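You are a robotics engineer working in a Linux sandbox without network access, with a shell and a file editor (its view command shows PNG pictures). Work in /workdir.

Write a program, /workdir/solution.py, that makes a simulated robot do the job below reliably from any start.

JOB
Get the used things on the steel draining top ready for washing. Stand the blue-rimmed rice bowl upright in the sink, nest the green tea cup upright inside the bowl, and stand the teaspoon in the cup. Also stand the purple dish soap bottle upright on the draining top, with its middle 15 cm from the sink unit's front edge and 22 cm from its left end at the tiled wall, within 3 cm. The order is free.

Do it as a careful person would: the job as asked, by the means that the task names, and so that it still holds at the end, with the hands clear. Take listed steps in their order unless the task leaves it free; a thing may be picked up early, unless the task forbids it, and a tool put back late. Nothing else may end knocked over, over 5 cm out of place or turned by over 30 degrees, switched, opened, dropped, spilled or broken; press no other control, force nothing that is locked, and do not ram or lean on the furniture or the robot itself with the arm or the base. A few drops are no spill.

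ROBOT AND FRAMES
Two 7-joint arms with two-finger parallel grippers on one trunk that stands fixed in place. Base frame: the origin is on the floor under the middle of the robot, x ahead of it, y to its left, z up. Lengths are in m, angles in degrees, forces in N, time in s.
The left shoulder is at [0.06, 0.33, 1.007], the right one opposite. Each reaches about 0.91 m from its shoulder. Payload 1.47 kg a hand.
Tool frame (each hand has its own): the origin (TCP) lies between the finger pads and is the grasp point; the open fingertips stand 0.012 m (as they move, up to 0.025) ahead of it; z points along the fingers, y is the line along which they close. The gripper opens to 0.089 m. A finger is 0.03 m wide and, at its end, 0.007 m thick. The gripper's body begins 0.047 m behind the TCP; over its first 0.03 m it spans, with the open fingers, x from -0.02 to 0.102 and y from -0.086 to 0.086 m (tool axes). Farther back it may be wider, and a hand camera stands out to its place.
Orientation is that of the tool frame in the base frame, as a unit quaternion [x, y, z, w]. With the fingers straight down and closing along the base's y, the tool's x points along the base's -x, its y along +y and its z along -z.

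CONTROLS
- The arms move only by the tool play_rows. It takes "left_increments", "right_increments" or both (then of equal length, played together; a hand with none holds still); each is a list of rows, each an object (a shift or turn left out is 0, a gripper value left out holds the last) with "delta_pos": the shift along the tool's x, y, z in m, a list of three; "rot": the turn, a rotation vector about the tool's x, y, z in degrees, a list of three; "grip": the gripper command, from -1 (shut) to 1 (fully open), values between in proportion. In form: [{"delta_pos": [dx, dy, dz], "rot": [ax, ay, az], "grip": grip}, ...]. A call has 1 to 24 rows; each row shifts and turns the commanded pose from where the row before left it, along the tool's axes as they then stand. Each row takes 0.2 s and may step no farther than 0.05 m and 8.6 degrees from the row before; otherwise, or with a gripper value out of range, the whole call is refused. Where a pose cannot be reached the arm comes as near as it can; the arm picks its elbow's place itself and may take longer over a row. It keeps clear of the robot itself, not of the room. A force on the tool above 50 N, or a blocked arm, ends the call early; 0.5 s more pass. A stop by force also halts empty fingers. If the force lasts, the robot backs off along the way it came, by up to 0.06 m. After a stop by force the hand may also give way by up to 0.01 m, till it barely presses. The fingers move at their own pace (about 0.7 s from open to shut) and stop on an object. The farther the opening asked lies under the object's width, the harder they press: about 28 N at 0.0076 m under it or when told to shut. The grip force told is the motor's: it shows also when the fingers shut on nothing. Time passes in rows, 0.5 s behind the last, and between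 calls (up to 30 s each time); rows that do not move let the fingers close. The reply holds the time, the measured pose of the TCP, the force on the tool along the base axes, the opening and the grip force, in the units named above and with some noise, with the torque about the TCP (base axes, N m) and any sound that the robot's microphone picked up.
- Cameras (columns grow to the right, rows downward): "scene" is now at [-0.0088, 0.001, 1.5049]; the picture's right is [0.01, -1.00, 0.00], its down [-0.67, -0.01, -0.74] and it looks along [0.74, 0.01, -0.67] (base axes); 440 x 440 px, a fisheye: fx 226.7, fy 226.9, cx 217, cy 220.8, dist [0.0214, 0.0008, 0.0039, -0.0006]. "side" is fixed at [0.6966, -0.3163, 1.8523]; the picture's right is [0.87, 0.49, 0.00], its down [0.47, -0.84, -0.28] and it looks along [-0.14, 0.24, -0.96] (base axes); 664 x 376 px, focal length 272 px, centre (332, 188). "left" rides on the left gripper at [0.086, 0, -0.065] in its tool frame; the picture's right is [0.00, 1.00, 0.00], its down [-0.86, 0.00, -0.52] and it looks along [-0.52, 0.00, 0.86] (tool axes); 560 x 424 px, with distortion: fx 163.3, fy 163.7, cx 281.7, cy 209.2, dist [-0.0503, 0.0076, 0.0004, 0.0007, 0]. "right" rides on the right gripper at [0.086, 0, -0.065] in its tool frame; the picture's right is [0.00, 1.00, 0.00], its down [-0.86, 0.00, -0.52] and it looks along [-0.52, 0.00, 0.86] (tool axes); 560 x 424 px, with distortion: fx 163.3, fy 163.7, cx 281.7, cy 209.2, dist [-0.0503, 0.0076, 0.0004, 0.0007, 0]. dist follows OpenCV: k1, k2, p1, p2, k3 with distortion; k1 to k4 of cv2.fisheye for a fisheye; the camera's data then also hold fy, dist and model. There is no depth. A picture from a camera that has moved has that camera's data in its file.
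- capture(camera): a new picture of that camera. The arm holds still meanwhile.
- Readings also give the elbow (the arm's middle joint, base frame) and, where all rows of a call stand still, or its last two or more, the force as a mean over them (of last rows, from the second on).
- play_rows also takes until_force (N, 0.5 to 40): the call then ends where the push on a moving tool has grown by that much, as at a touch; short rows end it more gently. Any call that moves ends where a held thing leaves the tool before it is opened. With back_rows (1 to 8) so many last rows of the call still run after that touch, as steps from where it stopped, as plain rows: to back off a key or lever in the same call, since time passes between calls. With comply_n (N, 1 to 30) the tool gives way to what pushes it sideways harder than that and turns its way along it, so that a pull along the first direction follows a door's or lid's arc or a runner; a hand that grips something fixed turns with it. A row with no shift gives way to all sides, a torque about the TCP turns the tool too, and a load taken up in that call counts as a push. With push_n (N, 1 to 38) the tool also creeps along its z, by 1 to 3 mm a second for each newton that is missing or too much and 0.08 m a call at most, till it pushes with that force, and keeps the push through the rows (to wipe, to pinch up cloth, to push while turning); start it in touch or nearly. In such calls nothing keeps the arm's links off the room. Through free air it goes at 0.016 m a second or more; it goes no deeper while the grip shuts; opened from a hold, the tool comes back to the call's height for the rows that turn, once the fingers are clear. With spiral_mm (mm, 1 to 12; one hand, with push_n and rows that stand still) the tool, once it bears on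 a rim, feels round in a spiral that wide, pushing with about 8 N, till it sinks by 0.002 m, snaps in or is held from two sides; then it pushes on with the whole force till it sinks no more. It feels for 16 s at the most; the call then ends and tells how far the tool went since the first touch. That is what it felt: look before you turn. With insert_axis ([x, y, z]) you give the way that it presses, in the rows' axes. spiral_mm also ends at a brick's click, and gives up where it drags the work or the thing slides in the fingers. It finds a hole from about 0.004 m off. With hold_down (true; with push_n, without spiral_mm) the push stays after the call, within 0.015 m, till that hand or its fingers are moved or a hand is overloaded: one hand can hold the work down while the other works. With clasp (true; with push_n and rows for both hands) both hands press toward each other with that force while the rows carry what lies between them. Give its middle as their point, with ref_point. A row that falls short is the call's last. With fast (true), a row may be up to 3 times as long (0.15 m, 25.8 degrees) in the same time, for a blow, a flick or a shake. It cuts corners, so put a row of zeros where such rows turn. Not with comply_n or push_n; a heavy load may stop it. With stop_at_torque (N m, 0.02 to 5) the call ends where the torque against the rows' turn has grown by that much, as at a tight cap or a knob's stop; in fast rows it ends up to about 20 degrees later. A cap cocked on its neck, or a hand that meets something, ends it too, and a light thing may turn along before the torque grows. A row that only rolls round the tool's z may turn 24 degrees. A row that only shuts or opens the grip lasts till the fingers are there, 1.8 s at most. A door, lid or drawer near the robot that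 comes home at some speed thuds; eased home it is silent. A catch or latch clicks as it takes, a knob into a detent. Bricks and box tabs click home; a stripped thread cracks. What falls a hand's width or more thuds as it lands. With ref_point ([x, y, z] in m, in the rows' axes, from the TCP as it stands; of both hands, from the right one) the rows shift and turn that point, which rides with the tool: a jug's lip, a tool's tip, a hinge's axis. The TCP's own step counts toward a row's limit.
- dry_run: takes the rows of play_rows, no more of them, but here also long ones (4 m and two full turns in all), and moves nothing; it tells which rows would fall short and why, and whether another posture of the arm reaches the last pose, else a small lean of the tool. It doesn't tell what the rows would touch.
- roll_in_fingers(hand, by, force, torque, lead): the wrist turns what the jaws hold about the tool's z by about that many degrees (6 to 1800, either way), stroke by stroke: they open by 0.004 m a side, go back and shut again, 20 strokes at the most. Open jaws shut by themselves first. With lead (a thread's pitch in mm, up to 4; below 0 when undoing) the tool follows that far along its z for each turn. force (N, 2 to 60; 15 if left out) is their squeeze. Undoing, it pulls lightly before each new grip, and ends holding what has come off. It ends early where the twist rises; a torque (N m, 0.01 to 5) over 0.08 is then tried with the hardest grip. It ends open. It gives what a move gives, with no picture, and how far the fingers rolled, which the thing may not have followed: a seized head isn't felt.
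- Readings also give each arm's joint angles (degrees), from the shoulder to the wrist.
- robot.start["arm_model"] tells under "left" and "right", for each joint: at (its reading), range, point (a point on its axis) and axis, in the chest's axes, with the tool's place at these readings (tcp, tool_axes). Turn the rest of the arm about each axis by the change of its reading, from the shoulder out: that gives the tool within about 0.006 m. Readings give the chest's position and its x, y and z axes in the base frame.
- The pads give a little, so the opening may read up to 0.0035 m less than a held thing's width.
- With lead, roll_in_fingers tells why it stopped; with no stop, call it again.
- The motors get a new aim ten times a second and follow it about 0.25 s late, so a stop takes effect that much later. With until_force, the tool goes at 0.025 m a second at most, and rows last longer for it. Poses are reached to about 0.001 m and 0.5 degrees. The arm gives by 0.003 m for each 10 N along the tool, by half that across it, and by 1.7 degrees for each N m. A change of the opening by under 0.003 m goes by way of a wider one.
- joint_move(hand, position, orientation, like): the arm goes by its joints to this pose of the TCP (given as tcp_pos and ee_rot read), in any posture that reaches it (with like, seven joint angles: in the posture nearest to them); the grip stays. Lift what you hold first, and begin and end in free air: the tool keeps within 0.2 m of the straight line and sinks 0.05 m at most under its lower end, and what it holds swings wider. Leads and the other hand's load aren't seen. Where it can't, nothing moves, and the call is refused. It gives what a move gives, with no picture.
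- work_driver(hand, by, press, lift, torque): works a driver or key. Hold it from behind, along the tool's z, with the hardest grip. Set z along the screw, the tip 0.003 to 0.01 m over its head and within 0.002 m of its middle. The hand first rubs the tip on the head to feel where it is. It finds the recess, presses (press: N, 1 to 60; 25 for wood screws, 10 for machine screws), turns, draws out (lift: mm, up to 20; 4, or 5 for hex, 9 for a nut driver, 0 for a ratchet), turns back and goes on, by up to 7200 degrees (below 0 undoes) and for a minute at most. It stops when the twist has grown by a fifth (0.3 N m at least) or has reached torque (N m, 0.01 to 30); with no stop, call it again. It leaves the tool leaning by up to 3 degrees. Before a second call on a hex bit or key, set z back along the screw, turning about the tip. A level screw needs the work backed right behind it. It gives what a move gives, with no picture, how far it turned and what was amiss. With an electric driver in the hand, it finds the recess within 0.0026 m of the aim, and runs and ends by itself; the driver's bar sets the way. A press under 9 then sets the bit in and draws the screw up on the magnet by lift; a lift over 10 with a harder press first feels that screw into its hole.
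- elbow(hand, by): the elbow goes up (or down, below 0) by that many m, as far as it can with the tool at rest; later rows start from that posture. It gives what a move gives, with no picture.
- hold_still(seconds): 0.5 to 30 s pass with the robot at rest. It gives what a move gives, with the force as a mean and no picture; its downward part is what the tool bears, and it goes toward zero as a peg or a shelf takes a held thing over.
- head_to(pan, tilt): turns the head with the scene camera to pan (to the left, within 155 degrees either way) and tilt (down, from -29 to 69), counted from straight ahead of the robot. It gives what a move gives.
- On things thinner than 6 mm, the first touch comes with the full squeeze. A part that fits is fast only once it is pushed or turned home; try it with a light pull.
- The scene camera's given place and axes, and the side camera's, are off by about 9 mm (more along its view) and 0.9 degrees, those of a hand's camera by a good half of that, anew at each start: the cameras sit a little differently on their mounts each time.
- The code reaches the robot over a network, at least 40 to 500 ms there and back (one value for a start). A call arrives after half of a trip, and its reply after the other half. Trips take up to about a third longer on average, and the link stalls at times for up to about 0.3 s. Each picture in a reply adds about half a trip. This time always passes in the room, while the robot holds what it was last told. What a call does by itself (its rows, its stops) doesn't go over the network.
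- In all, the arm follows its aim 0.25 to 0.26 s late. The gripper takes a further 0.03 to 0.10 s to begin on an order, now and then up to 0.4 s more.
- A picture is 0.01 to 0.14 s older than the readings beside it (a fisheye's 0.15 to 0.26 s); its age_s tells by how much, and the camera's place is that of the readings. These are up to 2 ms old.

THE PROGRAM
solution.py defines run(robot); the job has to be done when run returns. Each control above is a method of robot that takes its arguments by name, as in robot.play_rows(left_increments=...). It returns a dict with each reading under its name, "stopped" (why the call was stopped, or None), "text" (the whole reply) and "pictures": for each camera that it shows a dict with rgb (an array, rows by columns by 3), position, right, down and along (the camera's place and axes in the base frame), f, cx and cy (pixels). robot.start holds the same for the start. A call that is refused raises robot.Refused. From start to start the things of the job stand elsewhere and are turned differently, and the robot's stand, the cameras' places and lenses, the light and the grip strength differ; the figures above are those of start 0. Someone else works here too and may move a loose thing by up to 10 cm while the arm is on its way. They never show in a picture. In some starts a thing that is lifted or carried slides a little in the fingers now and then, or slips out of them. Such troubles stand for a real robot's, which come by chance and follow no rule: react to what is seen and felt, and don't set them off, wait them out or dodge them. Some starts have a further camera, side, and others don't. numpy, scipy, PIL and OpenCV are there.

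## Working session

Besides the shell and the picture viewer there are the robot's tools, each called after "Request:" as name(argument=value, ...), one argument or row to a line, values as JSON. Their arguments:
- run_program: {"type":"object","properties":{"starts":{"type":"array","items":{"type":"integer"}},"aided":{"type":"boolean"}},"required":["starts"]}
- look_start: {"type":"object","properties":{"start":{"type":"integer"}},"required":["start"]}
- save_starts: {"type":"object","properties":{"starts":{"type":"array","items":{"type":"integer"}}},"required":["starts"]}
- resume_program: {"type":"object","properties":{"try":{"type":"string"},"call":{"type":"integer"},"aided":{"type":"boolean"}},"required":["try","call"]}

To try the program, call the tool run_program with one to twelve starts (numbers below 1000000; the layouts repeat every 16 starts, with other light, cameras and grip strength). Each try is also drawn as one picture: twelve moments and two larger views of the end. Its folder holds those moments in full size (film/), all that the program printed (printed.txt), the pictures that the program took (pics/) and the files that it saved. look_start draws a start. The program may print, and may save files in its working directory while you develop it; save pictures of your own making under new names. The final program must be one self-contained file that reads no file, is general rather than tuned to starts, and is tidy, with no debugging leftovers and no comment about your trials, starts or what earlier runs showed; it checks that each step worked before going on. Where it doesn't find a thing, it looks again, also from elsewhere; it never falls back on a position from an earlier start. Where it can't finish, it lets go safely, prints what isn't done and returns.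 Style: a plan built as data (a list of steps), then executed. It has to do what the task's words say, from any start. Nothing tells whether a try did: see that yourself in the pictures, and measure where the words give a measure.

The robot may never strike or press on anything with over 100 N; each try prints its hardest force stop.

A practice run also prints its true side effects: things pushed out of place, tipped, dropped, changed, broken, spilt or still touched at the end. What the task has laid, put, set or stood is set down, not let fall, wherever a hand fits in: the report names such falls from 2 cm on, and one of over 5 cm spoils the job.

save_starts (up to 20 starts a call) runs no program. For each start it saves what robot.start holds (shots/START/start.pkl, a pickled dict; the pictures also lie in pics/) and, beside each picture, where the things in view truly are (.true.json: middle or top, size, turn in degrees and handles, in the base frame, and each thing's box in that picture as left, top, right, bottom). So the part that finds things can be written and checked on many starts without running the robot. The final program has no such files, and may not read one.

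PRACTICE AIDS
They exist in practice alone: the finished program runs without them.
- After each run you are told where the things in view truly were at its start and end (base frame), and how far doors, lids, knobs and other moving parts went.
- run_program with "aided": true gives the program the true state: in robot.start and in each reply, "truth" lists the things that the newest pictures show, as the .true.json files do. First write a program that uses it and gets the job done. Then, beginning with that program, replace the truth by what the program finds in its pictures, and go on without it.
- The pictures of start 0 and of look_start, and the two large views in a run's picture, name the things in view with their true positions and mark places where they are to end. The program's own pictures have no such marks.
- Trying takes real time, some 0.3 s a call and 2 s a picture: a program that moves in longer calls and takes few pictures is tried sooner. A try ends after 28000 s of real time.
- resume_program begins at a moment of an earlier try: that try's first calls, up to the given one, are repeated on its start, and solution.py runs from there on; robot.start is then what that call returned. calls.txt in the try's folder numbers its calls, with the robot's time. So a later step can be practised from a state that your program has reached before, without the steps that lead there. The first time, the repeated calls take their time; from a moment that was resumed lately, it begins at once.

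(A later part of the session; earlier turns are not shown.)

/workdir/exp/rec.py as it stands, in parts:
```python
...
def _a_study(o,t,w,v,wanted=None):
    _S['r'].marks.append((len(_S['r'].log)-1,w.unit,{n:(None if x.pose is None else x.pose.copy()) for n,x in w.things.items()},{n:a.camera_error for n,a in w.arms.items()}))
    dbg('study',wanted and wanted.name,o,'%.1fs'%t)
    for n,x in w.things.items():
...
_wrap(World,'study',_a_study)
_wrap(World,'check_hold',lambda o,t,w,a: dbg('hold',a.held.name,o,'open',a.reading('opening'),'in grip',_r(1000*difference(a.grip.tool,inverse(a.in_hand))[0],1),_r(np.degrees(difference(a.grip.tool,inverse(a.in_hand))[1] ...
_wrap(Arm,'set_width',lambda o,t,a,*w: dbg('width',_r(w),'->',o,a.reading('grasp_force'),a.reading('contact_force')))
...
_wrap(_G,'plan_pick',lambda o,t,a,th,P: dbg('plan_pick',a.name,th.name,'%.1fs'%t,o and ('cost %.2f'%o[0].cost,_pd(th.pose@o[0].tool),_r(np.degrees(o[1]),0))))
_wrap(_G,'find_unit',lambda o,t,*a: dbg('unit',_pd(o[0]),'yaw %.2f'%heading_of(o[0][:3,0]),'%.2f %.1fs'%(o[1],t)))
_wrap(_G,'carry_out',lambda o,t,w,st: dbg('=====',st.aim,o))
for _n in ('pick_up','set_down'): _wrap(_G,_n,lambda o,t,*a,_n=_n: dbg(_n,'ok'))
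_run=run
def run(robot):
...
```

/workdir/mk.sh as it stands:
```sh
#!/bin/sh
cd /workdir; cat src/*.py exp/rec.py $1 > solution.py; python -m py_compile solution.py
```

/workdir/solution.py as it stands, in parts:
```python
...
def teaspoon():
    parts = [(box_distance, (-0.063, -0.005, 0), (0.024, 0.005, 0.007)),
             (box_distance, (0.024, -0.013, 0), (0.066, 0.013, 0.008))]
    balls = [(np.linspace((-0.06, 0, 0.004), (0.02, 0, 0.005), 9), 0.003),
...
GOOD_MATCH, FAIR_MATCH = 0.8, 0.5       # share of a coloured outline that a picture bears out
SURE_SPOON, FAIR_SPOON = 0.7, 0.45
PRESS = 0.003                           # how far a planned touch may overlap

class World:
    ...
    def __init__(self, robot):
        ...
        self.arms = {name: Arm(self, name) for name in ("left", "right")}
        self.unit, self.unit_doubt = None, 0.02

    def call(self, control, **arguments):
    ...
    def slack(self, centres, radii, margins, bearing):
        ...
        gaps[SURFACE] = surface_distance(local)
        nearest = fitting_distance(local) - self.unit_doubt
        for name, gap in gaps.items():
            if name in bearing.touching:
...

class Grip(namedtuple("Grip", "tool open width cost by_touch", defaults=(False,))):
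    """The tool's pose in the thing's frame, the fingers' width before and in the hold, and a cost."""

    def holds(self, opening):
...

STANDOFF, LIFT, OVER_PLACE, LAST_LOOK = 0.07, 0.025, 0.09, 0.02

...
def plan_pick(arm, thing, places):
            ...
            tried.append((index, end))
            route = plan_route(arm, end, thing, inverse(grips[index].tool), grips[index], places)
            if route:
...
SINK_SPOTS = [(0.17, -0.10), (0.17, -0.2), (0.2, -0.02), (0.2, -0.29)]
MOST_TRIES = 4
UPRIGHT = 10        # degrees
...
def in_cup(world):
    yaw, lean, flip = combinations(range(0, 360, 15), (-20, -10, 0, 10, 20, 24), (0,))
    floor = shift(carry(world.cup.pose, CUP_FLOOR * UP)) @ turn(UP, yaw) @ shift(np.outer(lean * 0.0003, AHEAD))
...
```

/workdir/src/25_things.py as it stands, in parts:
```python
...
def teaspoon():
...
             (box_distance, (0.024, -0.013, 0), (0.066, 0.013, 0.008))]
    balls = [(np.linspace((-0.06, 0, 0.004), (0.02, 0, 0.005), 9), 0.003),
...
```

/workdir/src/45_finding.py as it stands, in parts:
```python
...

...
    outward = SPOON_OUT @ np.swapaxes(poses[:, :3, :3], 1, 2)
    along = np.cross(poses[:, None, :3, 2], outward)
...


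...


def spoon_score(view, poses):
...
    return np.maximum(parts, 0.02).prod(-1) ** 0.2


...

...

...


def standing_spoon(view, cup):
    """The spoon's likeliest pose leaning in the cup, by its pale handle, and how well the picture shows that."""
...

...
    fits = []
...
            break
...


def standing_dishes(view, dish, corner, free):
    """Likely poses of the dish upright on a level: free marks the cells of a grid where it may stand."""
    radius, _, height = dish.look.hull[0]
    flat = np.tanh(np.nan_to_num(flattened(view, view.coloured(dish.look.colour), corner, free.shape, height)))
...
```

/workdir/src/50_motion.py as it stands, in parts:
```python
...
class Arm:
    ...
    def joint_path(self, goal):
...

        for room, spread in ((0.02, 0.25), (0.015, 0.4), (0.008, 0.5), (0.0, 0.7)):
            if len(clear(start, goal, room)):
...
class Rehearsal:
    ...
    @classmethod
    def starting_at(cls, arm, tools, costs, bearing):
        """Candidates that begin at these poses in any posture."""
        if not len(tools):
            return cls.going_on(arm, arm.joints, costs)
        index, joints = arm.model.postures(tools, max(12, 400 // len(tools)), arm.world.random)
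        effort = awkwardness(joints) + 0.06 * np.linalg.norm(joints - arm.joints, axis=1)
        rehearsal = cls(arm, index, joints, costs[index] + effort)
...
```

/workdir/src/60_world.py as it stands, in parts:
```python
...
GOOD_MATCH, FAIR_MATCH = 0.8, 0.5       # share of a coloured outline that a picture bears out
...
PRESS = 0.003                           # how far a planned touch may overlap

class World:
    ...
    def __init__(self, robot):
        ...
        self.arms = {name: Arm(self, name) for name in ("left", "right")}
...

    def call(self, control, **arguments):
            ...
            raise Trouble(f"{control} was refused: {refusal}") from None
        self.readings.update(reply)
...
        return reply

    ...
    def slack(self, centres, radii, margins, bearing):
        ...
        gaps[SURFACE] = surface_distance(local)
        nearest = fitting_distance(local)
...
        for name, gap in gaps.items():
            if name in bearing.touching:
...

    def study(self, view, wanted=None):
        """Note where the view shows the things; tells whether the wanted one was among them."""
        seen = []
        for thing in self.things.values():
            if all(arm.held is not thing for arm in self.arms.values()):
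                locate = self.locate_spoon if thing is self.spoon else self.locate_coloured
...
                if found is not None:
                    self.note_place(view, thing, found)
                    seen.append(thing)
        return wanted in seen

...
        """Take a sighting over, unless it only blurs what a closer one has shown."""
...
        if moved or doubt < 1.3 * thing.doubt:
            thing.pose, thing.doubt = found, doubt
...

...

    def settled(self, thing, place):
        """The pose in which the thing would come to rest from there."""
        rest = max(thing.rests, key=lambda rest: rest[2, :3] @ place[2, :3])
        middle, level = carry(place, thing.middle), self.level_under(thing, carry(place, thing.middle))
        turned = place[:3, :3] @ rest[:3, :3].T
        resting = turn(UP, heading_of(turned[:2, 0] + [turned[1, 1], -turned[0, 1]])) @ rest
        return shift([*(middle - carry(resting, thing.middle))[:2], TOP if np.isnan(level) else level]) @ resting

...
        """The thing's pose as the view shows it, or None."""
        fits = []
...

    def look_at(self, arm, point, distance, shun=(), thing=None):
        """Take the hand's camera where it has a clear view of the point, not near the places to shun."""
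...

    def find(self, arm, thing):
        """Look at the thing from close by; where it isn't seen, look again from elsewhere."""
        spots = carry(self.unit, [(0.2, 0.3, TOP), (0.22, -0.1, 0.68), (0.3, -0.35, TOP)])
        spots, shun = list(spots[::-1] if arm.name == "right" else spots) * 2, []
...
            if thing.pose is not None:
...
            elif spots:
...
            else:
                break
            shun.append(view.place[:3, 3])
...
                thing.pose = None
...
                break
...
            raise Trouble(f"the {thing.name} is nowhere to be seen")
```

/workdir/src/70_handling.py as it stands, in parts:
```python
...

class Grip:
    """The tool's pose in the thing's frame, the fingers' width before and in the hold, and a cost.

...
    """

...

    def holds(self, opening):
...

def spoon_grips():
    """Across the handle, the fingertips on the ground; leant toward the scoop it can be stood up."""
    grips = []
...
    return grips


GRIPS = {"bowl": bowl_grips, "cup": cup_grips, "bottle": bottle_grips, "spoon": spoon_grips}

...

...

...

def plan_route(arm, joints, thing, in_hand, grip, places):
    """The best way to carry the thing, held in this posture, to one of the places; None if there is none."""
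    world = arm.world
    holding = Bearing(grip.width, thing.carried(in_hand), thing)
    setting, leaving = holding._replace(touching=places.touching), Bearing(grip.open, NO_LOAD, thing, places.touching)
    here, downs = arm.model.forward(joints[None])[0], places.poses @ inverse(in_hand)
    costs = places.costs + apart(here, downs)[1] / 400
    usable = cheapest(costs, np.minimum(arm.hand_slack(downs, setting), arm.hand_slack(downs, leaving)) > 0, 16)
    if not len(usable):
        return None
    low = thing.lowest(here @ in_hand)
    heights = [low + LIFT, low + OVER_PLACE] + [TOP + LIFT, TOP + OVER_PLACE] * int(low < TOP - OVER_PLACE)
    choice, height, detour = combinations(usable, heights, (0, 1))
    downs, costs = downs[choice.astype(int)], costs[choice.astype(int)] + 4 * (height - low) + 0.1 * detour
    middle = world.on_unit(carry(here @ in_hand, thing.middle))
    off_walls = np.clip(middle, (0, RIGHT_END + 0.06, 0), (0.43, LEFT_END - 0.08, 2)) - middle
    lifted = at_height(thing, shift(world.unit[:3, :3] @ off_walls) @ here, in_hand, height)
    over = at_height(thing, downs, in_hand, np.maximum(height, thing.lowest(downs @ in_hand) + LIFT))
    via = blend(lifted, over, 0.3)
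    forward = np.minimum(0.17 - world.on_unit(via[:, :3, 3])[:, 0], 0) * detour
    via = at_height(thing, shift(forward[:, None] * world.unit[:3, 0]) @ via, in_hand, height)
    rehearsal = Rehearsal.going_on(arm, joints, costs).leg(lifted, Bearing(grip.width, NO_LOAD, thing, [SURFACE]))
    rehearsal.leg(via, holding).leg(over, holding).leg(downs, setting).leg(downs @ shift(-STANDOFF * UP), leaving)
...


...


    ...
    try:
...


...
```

```bash
cd /workdir; python - <<'E'
p='src/45_finding.py'; s=open(p).read()
a=s.index("def spoon_parts"); b=s.index("def standing_spoon")
s=s[:a]+'''def spoon_edges(view, poses):
    """For each pose and point of the spoon's outline, how clear an edge the picture shows there: 0 to 1."""
    outward = SPOON_OUT @ np.swapaxes(poses[:, :3, :3], 1, 2)
    along = np.cross(poses[:, None, :3, 2], outward)
    agreement = edge_agreement(view, view.detail, carry(poses, SPOON_EDGE), outward, along)
    return np.maximum(agreement, -0.5 * agreement)


def mean_shown(values, least):
    """The mean of what is not hidden; with fewer than the least number of values, the missing count as 0."""
    return np.nansum(values, -1) / np.maximum(np.isfinite(values).sum(-1), least)


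def spoon_score(view, poses):
    """For each pose, how well the picture shows every part of the spoon there: 0 to 1."""
    parts = mean_shown(spoon_edges(view, poses).reshape(len(poses), 5, -1), 8)
    return np.maximum(parts, 0.02).prod(-1) ** 0.2


def spoon_in_fingers(view, start):
    """The held spoon's pose, which may have slid or swung from the start, and how well the picture shows it."""
    pads = view.tool @ shift((fingertip_reach(view.opening) - 0.004) * UP)

    def score(frames):
        distance, angle = apart(pads, frames)
        return mean_shown(spoon_edges(view, frames @ inverse(pads) @ start), 30) - 5 * distance - angle / 400

    rough, _ = best_of(score, around(pads, [0.002, 0.0015, 0.002, 0, 2, 0], [6, 1, 4, 0, 14, 0]))
    found, value = climb(score, rough, [0.001, 0.001, 0.001, 1, 1, 1], 2)
    return found @ inverse(pads) @ start, value


'''+s[b:]
s=s.replace('''

def standing_dishes(''','''

def coloured_in_fingers(view, thing, start):
    """The held thing's pose, which may have slid or swung from the start, and how well the picture shows it."""
    fits = []
    for slide, swing in itertools.product((0, 0.012), (0, -15, 15)):
        guess = view.tool @ shift(slide * UP) @ turn(LEFT, swing) @ inverse(view.tool) @ start
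        found, match = fit_outline(view, thing, guess, [0.008, 0.002, 0.008, 3, 10, 6], view.tool)
        fits.append((found, match - np.arccos(min(found[:3, 2] @ start[:3, 2], 1)) / 4))
        if fits[-1][1] > 0.85:
            break
    return max(fits, key=lambda fit: fit[1])


def standing_dishes(''')
open(p,'w').write(s)

p='src/25_things.py'; s=open(p).read()
s=s.replace('''    parts = [(box_distance, (-0.063, -0.005, 0), (0.024, 0.005, 0.007)),
''','''    parts = [(box_distance, (-0.063, -0.005, 0), (-0.01, 0.005, 0.004)),
             (box_distance, (-0.01, -0.003, 0), (0.024, 0.003, 0.007)),
''')
open(p,'w').write(s)

p='src/60_world.py'; s=open(p).read()
s=s.replace('''SURE_SPOON, FAIR_SPOON = 0.7, 0.45
''','''SURE_SPOON, FAIR_SPOON = 0.8, 0.55       # scores of a spoon found anywhere, and of one where it was before
PALE_HANDLE = 0.35                      # score of a spoon that stands in the cup
CLOSE_LOOK, WIDE_LOOK = 0.22, 0.3       # distances of the camera
SHARP = 0.007                           # doubt of a place that has been seen from close by
''')
s=s.replace('''        self.unit, self.unit_doubt = None, 0.02
''','''        self.unit, self.surveyed = None, False
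        self.just_seen = set()
''')
s=s.replace('''        self.readings.update(reply)
''','''        self.readings.update(reply)
        self.just_seen.clear()
''')
s=s.replace('''        nearest = fitting_distance(local) - self.unit_doubt
''','''        nearest = fitting_distance(local)
        if not self.surveyed:
            nearest = np.minimum(nearest - 0.02, box_distance(local, (0, -1, 0), (1, 1, TOP + 0.19)))
''')
a=s.index("    def study("); b=s.index("    def look_at(")
s=s[:a]+'''    def study(self, view, wanted=None):
        """Note where the view shows the things; tells whether the wanted one was among them."""
        seen = []
        for thing in self.things.values():
            if all(arm.held is not thing for arm in self.arms.values()):
                locate = self.locate_spoon if thing is self.spoon else self.locate_coloured
                found = locate(view, thing, thing is wanted)
                if found is not None:
                    self.note_place(view, thing, found)
                    seen.append(thing)
        return wanted in seen

    def note_place(self, view, thing, found):
        """Take a sighting over, unless it only blurs what a closer one has shown."""
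        sight = view.place[:3, 3] - carry(found, thing.middle)
        doubt = 0.02 * np.linalg.norm(sight) / np.sqrt(max(unit(sight)[2], 0.2))
        moved = thing.pose is None or np.linalg.norm(carry(found, thing.middle) - thing.centre) > 1.3 * doubt + 0.002
        if moved or doubt < 1.3 * thing.doubt:
            thing.pose, thing.doubt = found, doubt
        if doubt < SHARP:
            self.just_seen.add(thing)

    def levels(self):
        """For the top and the sink's floor: the corner of a grid over it, and the cells where a thing may rest."""
        cells = np.dstack([*np.indices((290, 540)) * PITCH, np.zeros((290, 540))]) + [-0.04, -0.54, 0]
        within = box_distance(cells, (0.005, RIGHT_END, 0), (0.48, LEFT_END, 0)) <= 0
        yield self.unit @ shift(cells[0, 0] + TOP * UP), within & (inside_sink(cells + TOP * UP) < 0.01)
        yield self.unit @ shift(cells[0, 0] + SINK_FLOOR * UP), inside_sink(cells + SINK_FLOOR * UP) > 0

    def settled(self, thing, place):
        """The pose in which the thing would come to rest from there."""
        rest = max(thing.rests, key=lambda rest: rest[2, :3] @ place[2, :3])
        middle, level = carry(place, thing.middle), self.level_under(thing, carry(place, thing.middle))
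        turned = place[:3, :3] @ rest[:3, :3].T
        resting = turn(UP, heading_of(turned[:2, 0] + [turned[1, 1], -turned[0, 1]])) @ rest
        return shift([*(middle - carry(resting, thing.middle))[:2], TOP if np.isnan(level) else level]) @ resting

    def locate_coloured(self, view, thing, wanted):
        """The thing's pose as the view shows it, or None."""
        fits = []
        for start, needed in self.guesses(view, thing, wanted):
            found, match = fit_outline(view, thing, self.settled(thing, start), [0.05, 0.05, 0, 0, 0, 40])
            if match >= needed and abs(thing.lowest(found) - self.level_under(thing, carry(found, thing.middle))) < 0.015:
                fits.append((found, match))
                if match >= GOOD_MATCH:
                    break
        return max(fits, key=lambda fit: fit[1], default=(None, 0))[0]

    def guesses(self, view, thing, wanted):
        """Poses in which the view might show the thing, likely ones first, and the match that each needs."""
        if thing.pose is not None:
            yield thing.pose, FAIR_MATCH - 0.1
        if thing is not self.bottle:
            for corner, free in self.levels():
                yield from ((start, FAIR_MATCH) for start in standing_dishes(view, thing, corner, free))
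            return
        for rest, ray, level in itertools.product(thing.rests if wanted else thing.rests[:1],
                                                  patch_middles(view, thing.look.colour), (TOP, SINK_FLOOR)):
            middle = view.meets_level(ray, level + 0.8 * carry(rest, thing.middle)[2])
            if self.level_under(thing, middle) == level:
                for resting in turn(UP, np.arange(0, 360 if tilt_of(rest) else 180, 45)) @ rest:
                    yield shift(middle - carry(resting, thing.middle)) @ resting, FAIR_MATCH + tilt_of(rest) / 450

    def locate_spoon(self, view, spoon, wanted):
        """The spoon's pose as the view shows it, standing in the cup or lying somewhere, or None."""
        lay = spoon.pose is not None and tilt_of(spoon.pose) < 30
        if not lay and self.cup in self.just_seen:
            found, score = standing_spoon(view, self.cup.pose)
            if score > PALE_HANDLE:
                return found
        solids = [carry(thing.pose, thing.spheres[:, :3]) for thing in self.resting() if thing is not spoon]
        bare = copy.copy(view).hide(solids + [carry(self.unit, circle(LID_RADIUS, 0.005) + LID)])

        def refined(start):
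            return climb(lambda poses: spoon_score(bare, poses), start, [0.001, 0.001, 0, 0, 0, 1.5], 2)

        fits = []
        if lay:
            near = around(self.settled(spoon, spoon.pose), [0.002, 0.002, 0, 0, 0, 3], [4, 4, 0, 0, 0, 2])
            found, score = refined(best_of(lambda poses: spoon_score(bare, poses), near)[0])
            if score > SURE_SPOON:
                return found
            fits += [(found, score)] * int(wanted and score > FAIR_SPOON)
        if wanted or spoon.pose is None:
            for corner, free in self.levels():
                fits += [fit for fit in map(refined, lying_spoons(bare, corner, free)) if fit[1] > SURE_SPOON]
        return max(fits, key=lambda fit: fit[1], default=(None, 0))[0]

    def check_hold(self, arm):
        """Make sure that the hand still holds its thing, and see how that sits in the fingers now."""
        thing, view = arm.held, self.picture(arm)
        if not arm.grip.holds(arm.reading("opening")):
            raise Trouble(f"the {thing.name} has slipped out of the fingers")
        start = view.tool @ arm.in_hand
        found, match = spoon_in_fingers(view, start) if thing is self.spoon else coloured_in_fingers(view, thing, start)
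        if match > FAIR_MATCH:
            arm.in_hand = inverse(view.tool) @ found
        thing.pose, thing.doubt = arm.tool @ arm.in_hand, np.inf
        self.study(view.hide([carry(view.tool @ arm.in_hand, thing.spheres[:, :3])]))
        return match

'''+s[b:]
a=s.index("    def find(")
s=s[:a]+'''    def find(self, arm, thing):
        """Look at the thing from close by; where it isn't seen, look again from elsewhere."""
        spots = carry(self.unit, [(0.2, 0.3, TOP), (0.22, -0.1, 0.68), (0.3, -0.35, TOP)])
        spots, shun = list(spots[::-1] if arm.name == "right" else spots) * 2, []
        while thing not in self.just_seen:
            if thing.pose is not None:
                view = self.look_at(arm, thing.centre, CLOSE_LOOK, shun, thing)
            elif spots:
                view = self.look_at(arm, spots.pop(0), WIDE_LOOK, shun)
            else:
                break
            shun.append(view.place[:3, 3])
            if not self.study(view, thing) and len(shun) > 2:
                thing.pose = None
            if len(shun) > 11:
                break
        if thing not in self.just_seen:
            raise Trouble(f"the {thing.name} is nowhere to be seen")
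'''
open(p,'w').write(s)

p='src/70_handling.py'; s=open(p).read()
s=s.replace('''class Grip(namedtuple("Grip", "tool open width cost by_touch", defaults=(False,))):
    """The tool's pose in the thing's frame, the fingers' width before and in the hold, and a cost."""
''','''class Grip:
    """The tool's pose in the thing's frame, the fingers' width before and in the hold, and a cost.

    A flat thing is gripped by touch, with the fingertips on the ground. Where the fingers come down
    askew, they turn it into line as they shut.
    """

    def __init__(self, tool, open_width, width, cost, by_touch=False, skew=np.eye(4)):
        self.tool, self.in_hand = skew @ tool, inverse(tool)
        self.open, self.width, self.cost, self.by_touch = open_width, width, cost, by_touch
''')
a=s.index("def spoon_grips"); b=s.index("GRIPS = ")
s=s[:a]+'''def spoon_grips():
    """Across the handle, the fingertips on the ground; leant toward the scoop it can be stood up."""
    grips = []
    for heading, lean, roll, skew, along in combinations(
            (0, 180), (-20, 0, 12, 20, 30, 45), (-7, 0, 7), (-45, -25, 0, 25, 45), (-0.035, -0.02)).T:
        attitude, width = tool_attitude(heading, lean, roll), 0.034 if skew else 0.024
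        tips = carry(attitude, corners_of((-0.015, 0.015), (-width / 2 - 0.007, width / 2 + 0.007), [fingertip_reach(width)]))
        corner = carry(attitude, [-0.015 * np.sign(lean), 0, fingertip_reach(width)])
        tool = shift([along - corner[0], -corner[1], -tips[:, 2].min()]) @ attitude
        cost = abs(lean - 25) / 60 + abs(roll) / 10 + 10 * (along + 0.035) + abs(skew) / 30 + heading / 250
        if not skew or (lean >= 20 and not roll):
            grips.append(Grip(tool, width, 0.008, cost, True, shift(along * AHEAD) @ turn(UP, skew) @ shift(-along * AHEAD)))
    return grips


'''+s[b:]
s=s.replace("inverse(grips[index].tool), grips[index]","grips[index].in_hand, grips[index]")
a=s.index("def pick_up")
s=s[:a]+'''def pick_up(arm, thing, grip, posture):
    """Bring the open fingers round the thing, looking again on the way, and shut them."""
    arm.set_width(grip.open)
    arm.travel(posture)
    if not still_there(arm, thing, 0.012):
        raise Trouble(f"the {thing.name} is not to be seen where it was")
    target = thing.pose @ grip.tool
    bearing = Bearing(grip.open, touching=[SURFACE, thing.name])
    Rehearsal.going_on(arm, arm.joints, np.zeros(1)).leg(target[None], bearing).best(f"the {thing.name}")
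    arm.follow(target @ shift(-STANDOFF * UP), pace=CAREFUL)
    try:
        if grip.by_touch:
            arm.feel(shift(0.004 * UP) @ target)
            touched = arm.feel(shift(-0.004 * UP) @ target, step=0.001)
            arrived = touched and apart(arm.tool, target)[0] < 0.005
        else:
            arm.feel(target)
            arrived = apart(arm.tool, target)[0] < 0.004
            still_there(arm, thing, 0.008)
        if not (arrived and grip.holds(arm.set_width(grip.width + 0.004, 0))):
            raise Trouble(f"the fingers did not get hold of the {thing.name}")
    except Trouble:
        let_go(arm, thing, grip.open)
        raise
    arm.held, arm.grip = thing, grip
    arm.in_hand = grip.in_hand if grip.by_touch else inverse(arm.tool) @ thing.pose


def still_there(arm, thing, leeway):
    """Look once more; tells whether the thing is seen. It is trouble if it has moved by more than the leeway."""
    before = thing.pose
    seen = arm.world.study(arm.world.picture(arm), thing)
    if thing.name != "spoon":
        alike = thing.pose @ turn(UP, np.arange(0, 360, 180 if thing.name == "bottle" else 1))
        thing.pose = alike[np.argmin(apart(alike, before)[1])]
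    distance, angle = apart(before, thing.pose)
    if distance > leeway or angle > 15:
        raise Moved(f"the {thing.name} is not where it was")
    return seen


def let_go(arm, thing, width):
    """Open the fingers and draw them back from the thing."""
    if arm.held:
        thing.pose, thing.doubt, arm.held = arm.tool @ arm.in_hand, np.inf, None
    arm.set_width(min(arm.reading("opening") + 0.008, width), width)
    back = -arm.aim[:3, 2]
    ways = np.array([far * way for far in (STANDOFF, STANDOFF / 2) for way in (back, unit(back + UP), UP)])
    bearing = Bearing(width, NO_LOAD, thing, [SURFACE, *arm.world.things])
    for way in Rehearsal.going_on(arm, arm.joints, 2.0 * np.arange(len(ways))).leg(shift(ways) @ arm.aim, bearing):
        arm.follow(shift(ways[way.index]) @ arm.aim, pace=CAREFUL)
        break


def set_down(arm, places_now):
    """Carry what the hand holds to one of its places, lower it till it touches, and let it go."""
    world, thing = arm.world, arm.held
    arm.follow(shift(FIRST_LIFT * UP) @ arm.aim, pace=SLOW)
    world.check_hold(arm)
    route = plan_route(arm, arm.joints, thing, arm.in_hand, arm.grip, places_now(world))
    if route is None:
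        raise NoRoute(f"no clear way to carry the {thing.name}")
    arm.follow(route.lifted, route.via, route.over, pace=CAREFUL)
    down = route.down
    if arm.aim[2, 3] > down[2, 3] + OVER_PLACE + 0.01:
        arm.follow(shift(OVER_PLACE * UP) @ down, pace=CAREFUL)
    down = line_up(arm, places_now, down)
    if arm.aim[2, 3] > down[2, 3] + LAST_LOOK + 0.01:
        if arm.feel(shift(LAST_LOOK * UP) @ down):
            raise Trouble(f"the {thing.name} met something above its place")
        down = line_up(arm, places_now, down)
    touched = arm.feel(shift(-OVERSHOOT * UP) @ down, force=2.5, step=0.002)
    dbg("   touch", touched, round(arm.tool[2, 3] - down[2, 3], 4))
    if touched and arm.tool[2, 3] > down[2, 3] + 0.008:
        raise Trouble(f"the {thing.name} met something above its place")
    let_go(arm, thing, arm.grip.open)


def line_up(arm, places_now, planned):
    """Look at the held thing and its place and bring it right above that; tells the tool's pose down there."""
    arm.world.check_hold(arm)
    downs = places_now(arm.world).poses @ inverse(arm.in_hand)
    distance, angle = apart(planned, downs)
    nearest = np.argmin(distance + angle / 500)
    if distance[nearest] > 0.025 or angle[nearest] > 20:
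        raise Moved(f"the {arm.held.name} is not above its place")
    down = downs[nearest]
    arm.follow(shift(max(arm.aim[2, 3] - down[2, 3], LAST_LOOK) * UP) @ down, pace=SLOW)
    return down


'''
s=s.replace("STANDOFF, LIFT, OVER_PLACE, LAST_LOOK = 0.07, 0.025, 0.09, 0.02",'''STANDOFF = 0.07                         # from where the fingers go straight in
FIRST_LIFT, LIFT = 0.012, 0.02          # to try the hold, and then to carry
OVER_PLACE, LAST_LOOK = 0.09, 0.015     # heights from which a place is looked at
OVERSHOOT = 0.008                       # how far below a place its touch is felt for''')
open(p,'w').write(s)

p='src/80_plan.py'; s=open(p).read()
a=s.index("Step = namedtuple")
s=s[:a]+'''# A step: what it is for, the thing, the hands to try, where the thing may go, how to tell that it is
# there, and the thing that must be in its place first.
Step = namedtuple("Step", "aim thing hands places is_done after", defaults=(None,))
PLAN = [
    Step("stand the bowl in the sink", "bowl", ("left", "right"), in_sink, bowl_stands_in_sink),
    Step("nest the cup in the bowl", "cup", ("left", "right"), in_bowl, cup_stands_in_bowl, "bowl"),
    Step("stand the spoon in the cup", "spoon", ("left", "right"), in_cup, spoon_stands_in_cup, "cup"),
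    Step("stand the soap on the draining top", "bottle", ("right", "left"), on_soap_spot, soap_stands_on_spot),
]


def park(arm):
    """Take the hand up and back, out of the way."""
    side = 1 if arm.name == "left" else -1
    x, y, z, heading = combinations((0.2, 0.26), (0.24, 0.3), (1.16, 1.24), range(0, 360, 30))
    spots = np.column_stack([x, side * y, z])
    if np.linalg.norm(spots - arm.tool[:3, 3], axis=1).min() > 0.02:
        arm.go_to_one_of(shift(spots) @ tool_attitude(heading, 0), 3 * (x - y - z), "the resting place")


def survey(world):
    """Find the sink unit and the things: roughly from where the cameras are, then from close by."""
    left, right = world.arms.values()
    pictures = world.readings["pictures"]
    views = [world.view_from(arm, pictures[arm.name]) for arm in (left, right)]
    world.unit, _ = find_unit(views + [View(pictures["scene"])])
    close = [world.look_at(right, carry(world.unit, (0.22, -0.25, 0.78)), WIDE_LOOK)]
    park(right)
    for spot in ((0.22, -0.03, 0.78), (0.18, 0.3, TOP)):
        close.append(world.look_at(left, carry(world.unit, spot), WIDE_LOOK))
    world.unit, _ = find_unit(close + close + views, world.unit)
    world.surveyed = True
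    for view in close[::-1] + views:
        world.study(view)
    world.just_seen.clear()


def take(world, step, thing):
    """Pick the thing up so that it can go to its place or, failing that, to a spot where it is easier to take."""
    for hand in step.hands:
        arm = world.arms[hand]
        park(world.other_arm(arm))
        plan = plan_pick(arm, thing, step.places(world)) or plan_pick(arm, thing, spots_on_top(world))
        if plan:
            pick_up(arm, thing, *plan)
            return arm
    raise Trouble(f"no clear way to take the {thing.name}")


def deliver(arm, step):
    """Set the held thing on its place or, where no way leads there, on the top to take it anew."""
    try:
        set_down(arm, step.places)
    except NoRoute:
        set_down(arm, spots_on_top)


def after_slip(arm):
    """Where the fingers have lost their thing, take them away from where it will have come down."""
    thing = arm.held
    if thing and not arm.grip.holds(arm.reading("opening")):
        let_go(arm, thing, arm.grip.open)
        thing.pose = arm.world.settled(thing, thing.pose)


def carry_out(world, step):
    """Do one step, trying again after trouble; tells whether it is seen to be done."""
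    thing, arm = world.things[step.thing], world.arms[step.hands[0]]
    for tries_left in range(MOST_TRIES, -1, -1):
        try:
            after_slip(arm)
            if not arm.held:
                park(world.other_arm(arm))
                world.find(arm, thing)
                if step.is_done(world):
                    return True
                if tries_left < 2:
                    break
                arm = take(world, step, thing)
            deliver(arm, step)
        except Trouble as trouble:
            print(f"{step.aim}: {trouble}")
    return False


def run(robot):
    world = World(robot)
    survey(world)
    done = {None}
    for step in PLAN:
        if step.after in done and carry_out(world, step):
            done.add(step.thing)
        else:
            print(f"Not done: {step.aim}")
    for arm in world.arms.values():
        park(arm)
'''
s=s.replace("MOST_TRIES = 4","MOST_TRIES = 7")
s=s.replace('''    yaw, lean, flip = combinations(range(0, 360, 15), (-20, -10, 0, 10, 20, 24), (0,))''','''    yaw, lean = combinations(range(0, 360, 20), (-20, 0, 12, 22))''')
open(p,'w').write(s)
E
sed -i 's/w.unit_doubt=0/w.surveyed=True/; s/inverse(g.tool)/g.in_hand/g' exp/offline.py
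cat > /tmp/d2.py <<'E'
exec(open('/workdir/exp/offline.py').read().split("if __name__")[0])
def simspoon(s):
    w=mk(s); w.bowl.pose=in_sink(w).poses[0]; w.cup.pose=in_bowl(w).poses[0]
    global mk0
    return w
mk0=mk
def mk(s):
    w=mk0(s); w.bowl.pose=in_sink(w).poses[0]; w.cup.pose=in_bowl(w).poses[0]
    print(s,'unit %.3f'%w.unit[0,3],'spoon',w.on_unit(w.spoon.pose[:3,3])[:2],round(heading_of(w.spoon.pose[:3,0]))); return w
for s in map(int,sys.argv[1:]): sim(s,PLAN[2:3])
E
(OMP_NUM_THREADS=1 python /tmp/d2.py 0 2 3 4 6 7 > /tmp/o1.txt 2>&1 &  OMP_NUM_THREADS=1 python /tmp/d2.py 9 10 11 13 14 15 > /tmp/o2.txt 2>&1; wait); cat /tmp/o1.txt /tmp/o2.txt
```

```text
0 unit 0.345 spoon [0.063 0.428] -140
0 spoon STAGED grip 1.60 w0.008 h-142 tilt 21 pick 0.49 [-69, -15, 59, 158, -11, 16, -140] -> h-122 tilt 21 route 1.28 lift 0.02 jm 3 6s
0 spoon  grip 0.78 w0.008 h-117 tilt 21 pick 0.07 [54, 49, -74, 110, 53, 86, -160] -> h  43 tilt 48 route 3.76 lift 0.09 jm 3 8s
2 unit 0.395 spoon [0.183 0.287] -3
2 spoon  grip 0.22 w0.008 h  -3 tilt 12 pick 0.11 [5, 11, 0, 134, -1, 24, 3] -> h  80 tilt 56 route 1.65 lift 0.02 jm 4 5s
3 unit 0.245 spoon [0.175 0.449] 178
3 spoon  grip 1.98 w0.008 h 133 tilt 45 pick 0.36 [-2, 23, 3, 116, -32, 78, 152] -> h  59 tilt 23 route 1.75 lift 0.02 jm 2 5s
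4 unit 0.295 spoon [0.299 0.261] -179
4 spoon STAGED grip 0.95 w0.008 h   0 tilt 19 pick 0.16 [7, 19, -1, 125, -9, 16, 16] -> h -30 tilt 19 route 1.00 lift 0.02 jm 3 10s
4 spoon  grip 0.08 w0.008 h 150 tilt 30 pick 0.01 [55, 33, -44, 106, 13, 79, 154] -> h  80 tilt 38 route 1.63 lift 0.02 jm 3 5s
6 unit 0.345 spoon [0.093 0.298] 19
6 spoon  grip 0.37 w0.008 h  19 tilt 12 pick 0.10 [-12, -11, 20, 158, -5, 21, 31] -> h  80 tilt 56 route 1.62 lift 0.02 jm 4 9s
7 unit 0.345 spoon [0.182 0.381] -90
7 spoon STAGED grip 1.05 w0.008 h  90 tilt 45 pick 0.01 [14, 20, -7, 123, -52, 58, 135] -> h  89 tilt 45 route 0.62 lift 0.02 jm 3 9s
7 spoon STAGED grip 0.80 w0.008 h  89 tilt 30 pick 0.00 [35, 12, -25, 131, -33, 49, 124] -> h  89 tilt 30 route 0.69 lift 0.02 jm 1 11s
7 spoon  grip 0.37 w0.008 h -90 tilt 12 pick 0.19 [-2, 7, 7, 135, 18, 39, -99] -> h  80 tilt 56 route 1.78 lift 0.02 jm 3 7s
9 unit 0.345 spoon [0.119 0.391] -17
9 spoon  grip 0.92 w0.008 h -18 tilt 13 pick 0.26 [-27, -9, 19, 157, 6, 17, -31] -> h  77 tilt 56 route 1.99 lift 0.02 jm 3 8s
10 unit 0.345 spoon [0.295 0.372] -88
10 spoon STAGED grip 0.95 w0.008 h  92 tilt 30 pick 0.39 [13, 34, -11, 98, -29, 56, 113] -> h  89 tilt 30 route 0.73 lift 0.09 jm 3 9s
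10 spoon  grip 0.37 w0.008 h -90 tilt 12 pick 0.18 [3, 7, 2, 135, 19, 39, -100] -> h  80 tilt 56 route 1.73 lift 0.02 jm 3 7s
11 unit 0.345 spoon [0.19  0.395] -98
11 spoon STAGED grip 1.05 w0.008 h  81 tilt 45 pick 0.04 [13, 18, -9, 126, -59, 52, 132] -> h  89 tilt 45 route 0.67 lift 0.02 jm 2 6s
11 spoon  grip 0.22 w0.008 h -90 tilt 12 pick 0.01 [71, 43, -84, 129, 61, 67, -138] -> h  59 tilt 56 route 2.26 lift 0.02 jm 3 9s
13 unit 0.295 spoon [0.101 0.427] 139
13 spoon  grip 0.33 w0.008 h 139 tilt 45 pick 0.04 [6, 22, -2, 116, -25, 81, 156] -> h  80 tilt 23 route 1.51 lift 0.09 jm 3 5s
14 unit 0.345 spoon [0.228 0.405] -68
14 spoon STAGED grip 0.90 w0.008 h -68 tilt 20 pick 0.07 [12, 24, -18, 112, -15, 53, -63] -> h -59 tilt 19 route 0.67 lift 0.02 jm 3 7s
14 spoon  grip 0.08 w0.008 h -59 tilt 20 pick 0.19 [-16, 1, 20, 145, 37, 28, -89] -> h  59 tilt 48 route 1.64 lift 0.02 jm 2 6s
15 unit 0.295 spoon [0.235 0.435] 157
15 spoon  grip 0.78 w0.008 h 159 tilt 21 pick 0.14 [11, 28, -17, 104, -8, 64, 157] -> h  63 tilt 48 route 1.66 lift 0.09 jm 3 6s
```

```bash
cd /workdir; python - <<'E'
p='src/70_handling.py'; s=open(p).read()
a=s.index("def plan_route"); b=s.index("def plan_pick")
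s=s[:a]+'''def plan_route(arm, joints, thing, in_hand, grip, places):
    """The best way to carry the thing, held in this posture, to one of the places; None if there is none."""
    world = arm.world
    holding = Bearing(grip.width, thing.carried(in_hand), thing)
    setting, leaving = holding._replace(touching=places.touching), Bearing(grip.open, NO_LOAD, thing, places.touching)
    here, downs = arm.model.forward(joints[None])[0], places.poses @ inverse(in_hand)
    costs = places.costs + apart(here, downs)[1] / 400
    roomy = cheapest(costs, np.minimum(arm.hand_slack(downs, setting), arm.hand_slack(downs, leaving)) > 0, 60)
    reachable = Rehearsal.starting_at(arm, downs[roomy], costs[roomy], setting, joints).index
    usable = list(dict.fromkeys(roomy[reachable]))[:12]
    if not usable:
        return None
    low = thing.lowest(here @ in_hand)
    heights = [low + LIFT, low + OVER_PLACE] + [TOP + LIFT, TOP + OVER_PLACE] * int(low < TOP - OVER_PLACE)
    twists = (0, -80, 80) if apart(here, downs[usable])[1].max() > 120 else (0,)
    choice, height, detour, twist = combinations(usable, heights, (0, 1), twists)
    downs, costs = downs[choice.astype(int)], costs[choice.astype(int)] + 4 * (height - low) + 0.1 * detour
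    middle = world.on_unit(carry(here @ in_hand, thing.middle))
    off_walls = np.clip(middle, (0, RIGHT_END + 0.06, 0), (0.43, LEFT_END - 0.08, 2)) - middle
    lifted = at_height(thing, shift(world.unit[:3, :3] @ off_walls) @ here, in_hand, height)
    over = at_height(thing, downs, in_hand, np.maximum(height, thing.lowest(downs @ in_hand) + LIFT))
    via = blend(lifted, over, 0.3)
    via[twist != 0, :3, :3] = (turn(UP, twist) @ lifted)[twist != 0, :3, :3]
    forward = np.minimum(0.17 - world.on_unit(via[:, :3, 3])[:, 0], 0) * detour
    via = at_height(thing, shift(forward[:, None] * world.unit[:3, 0]) @ via, in_hand, height)
    rehearsal = Rehearsal.going_on(arm, joints, costs + np.abs(twist) / 400)
    rehearsal.leg(lifted, Bearing(grip.width, NO_LOAD, thing, [SURFACE])).leg(via, holding).leg(over, holding)
    rehearsal.leg(downs, setting).leg(downs @ shift(-STANDOFF * UP), leaving)
    routes = (Route(lifted[k], via[k], over[k], downs[k], cost + awkwardness(end)) for k, _, end, cost in rehearsal)
    return min(routes, key=lambda route: route.cost, default=None)


'''+s[b:]
s=s.replace('''    costs = 4 * np.hypot(x - 0.17, y - 0.28)
''','''    costs = 4 * np.hypot(x - 0.17, y - 0.28) + 1.5 * (1 - np.sin(np.radians(yaw)))
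''').replace('''    """Free places on the draining top, to set a thing down and take it anew."""''','''    """Free places on the draining top, to set a thing down and take it anew; a spoon best points left."""''')
s=s.replace("if len(plans) < 5 and len(tried) < 40 and","if len(plans) < 4 and len(tried) < 30 and")
open(p,'w').write(s)
p='src/50_motion.py'; s=open(p).read()
s=s.replace('''    def starting_at(cls, arm, tools, costs, bearing):
        """Candidates that begin at these poses in any posture."""''','''    def starting_at(cls, arm, tools, costs, bearing, near=None):
        """Candidates that begin at these poses in any posture, best near to the present one or another."""''')
s=s.replace("np.linalg.norm(joints - arm.joints, axis=1)","np.linalg.norm(joints - (arm.joints if near is None else near), axis=1)")
s=s.replace("max(12, 400 // len(tools))","max(10, 300 // len(tools))")
open(p,'w').write(s)
E
(OMP_NUM_THREADS=1 python /tmp/d2.py 0 2 3 4 6 7 > /tmp/o1.txt 2>&1 &  OMP_NUM_THREADS=1 python /tmp/d2.py 9 10 11 13 14 15 > /tmp/o2.txt 2>&1; wait); cat /tmp/o1.txt /tmp/o2.txt | grep -v unit
```

```text
0 spoon STAGED grip 1.60 w0.008 h-142 tilt 21 pick 0.49 [-76, -19, 69, 158, 5, 16, -152] -> h  87 tilt 21 route 1.86 lift 0.02 jm 3 22s
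0 spoon  grip 0.08 w0.008 h  89 tilt 20 pick 0.00 [27, 13, -5, 125, -22, 52, 127] -> h  80 tilt 48 route 1.44 lift 0.02 jm 2 10s
2 spoon  grip 0.22 w0.008 h  -3 tilt 12 pick 0.10 [7, 11, -2, 134, 0, 24, 2] -> h  80 tilt 56 route 1.64 lift 0.02 jm 4 7s
3 spoon  grip 1.98 w0.008 h 133 tilt 45 pick 0.35 [-1, 23, 2, 116, -32, 78, 151] -> h  59 tilt 23 route 1.71 lift 0.02 jm 2 8s
4 spoon STAGED grip 0.95 w0.008 h   0 tilt 19 pick 0.16 [19, 19, -12, 125, 2, 16, 8] -> h -90 tilt 19 route 1.20 lift 0.02 jm 3 10s
4 spoon  grip 0.08 w0.008 h  89 tilt 30 pick 0.00 [8, 12, 21, 129, -34, 61, 143] -> h  59 tilt 38 route 1.42 lift 0.09 jm 3 7s
6 spoon  grip 0.37 w0.008 h  19 tilt 12 pick 0.10 [-13, -11, 20, 158, -5, 21, 31] -> h  80 tilt 56 route 1.62 lift 0.02 jm 3 6s
7 spoon STAGED grip 0.90 w0.008 h -89 tilt 20 pick 0.05 [26, 14, -29, 128, -20, 41, -77] -> h  59 tilt 19 route 1.34 lift 0.02 jm 4 16s
7 spoon  grip 0.08 w0.008 h  59 tilt 30 pick 0.00 [10, 7, 16, 136, -48, 46, 123] -> h  59 tilt 38 route 1.42 lift 0.02 jm 1 7s
9 spoon  grip 0.92 w0.008 h -18 tilt 13 pick 0.08 [-43, -10, 37, 157, 15, 18, -38] -> h  77 tilt 56 route 1.80 lift 0.02 jm 2 7s
10 spoon STAGED grip 0.75 w0.008 h -88 tilt 20 pick 0.51 [13, 32, -17, 100, -14, 50, -81] -> h  89 tilt 19 route 1.43 lift 0.02 jm 3 11s
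10 spoon  grip 0.08 w0.008 h  89 tilt 20 pick 0.00 [15, 22, 5, 112, -25, 56, 126] -> h  80 tilt 48 route 1.44 lift 0.09 jm 1 7s
11 spoon STAGED grip 0.90 w0.008 h -98 tilt 20 pick 0.05 [37, 17, -42, 128, -14, 35, -91] -> h  59 tilt 19 route 1.56 lift 0.02 jm 3 16s
11 spoon  grip 0.08 w0.008 h  59 tilt 30 pick 0.00 [8, 7, 18, 136, -48, 46, 123] -> h  59 tilt 38 route 1.40 lift 0.02 jm 1 7s
Traceback (most recent call last):
  File "/tmp/d2.py", line 10, in <module>
    for s in map(int,sys.argv[1:]): sim(s,PLAN[2:3])
                                    ~~~^^^^^^^^^^^^^
  File "<string>", line 26, in sim
  File "/workdir/src/50_motion.py", line 133, in travel
    stretches = self.joint_path(goal)
  File "/workdir/src/50_motion.py", line 184, in joint_path
    raise Trouble(f"no clear way for the {self.name} arm")
Trouble: no clear way for the left arm
```

```bash
cd /workdir; python - <<'E'
p='src/50_motion.py'; s=open(p).read()
s=s.replace("for room, spread in ((0.02, 0.25), (0.015, 0.4), (0.008, 0.5), (0.0, 0.7)):","for room, spread in [(0.02, 0.25), (0.015, 0.4), (0.008, 0.5)] + [(0.0, 0.35), (0.0, 0.7)] * 3:")
open(p,'w').write(s)
p='exp/rec.py'; s=open(p).read()
s=s.replace("difference(a.grip.tool,inverse(a.in_hand))","difference(inverse(a.grip.in_hand),inverse(a.in_hand))").replace("dbg('hold',a.held.name,o,","dbg('hold',a.held.name,'%.2f'%o,")
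s=s.replace("for n,a in w.arms.items()}))","for n,a in w.arms.items()}))\n    _S['w']=w")
s=s.replace("_wrap(_G,'find_unit'","_wrap(_G,'find_unit'").replace("_run=run","""_f0=World.view_from
def _vf(arm,pic):
    v=_f0(arm,pic); w=arm.world
    _S['r'].marks.append((len(_S['r'].log)-1,w.unit,{n:(None if x.pose is None else x.pose.copy()) for n,x in w.things.items()},{n:a.camera_error for n,a in w.arms.items()})); return v
World.view_from=staticmethod(_vf)
_run=run""")
open(p,'w').write(s)
E
cat > show.sh <<'E'
#!/bin/sh
# short log of a run: show.sh N [pattern]
cat /workdir/runs/$(printf %03d $1)_*/dbg.txt | grep -E "${2:-TROUBLE|=====|hold|touch|!!|stopped|plan_pick|REFUSED|Error|END|unit}" | grep -v "changed by as much" | cut -c1-${3:-170}
E
chmod +x show.sh; ./mk.sh
```

```text
(no output)
```

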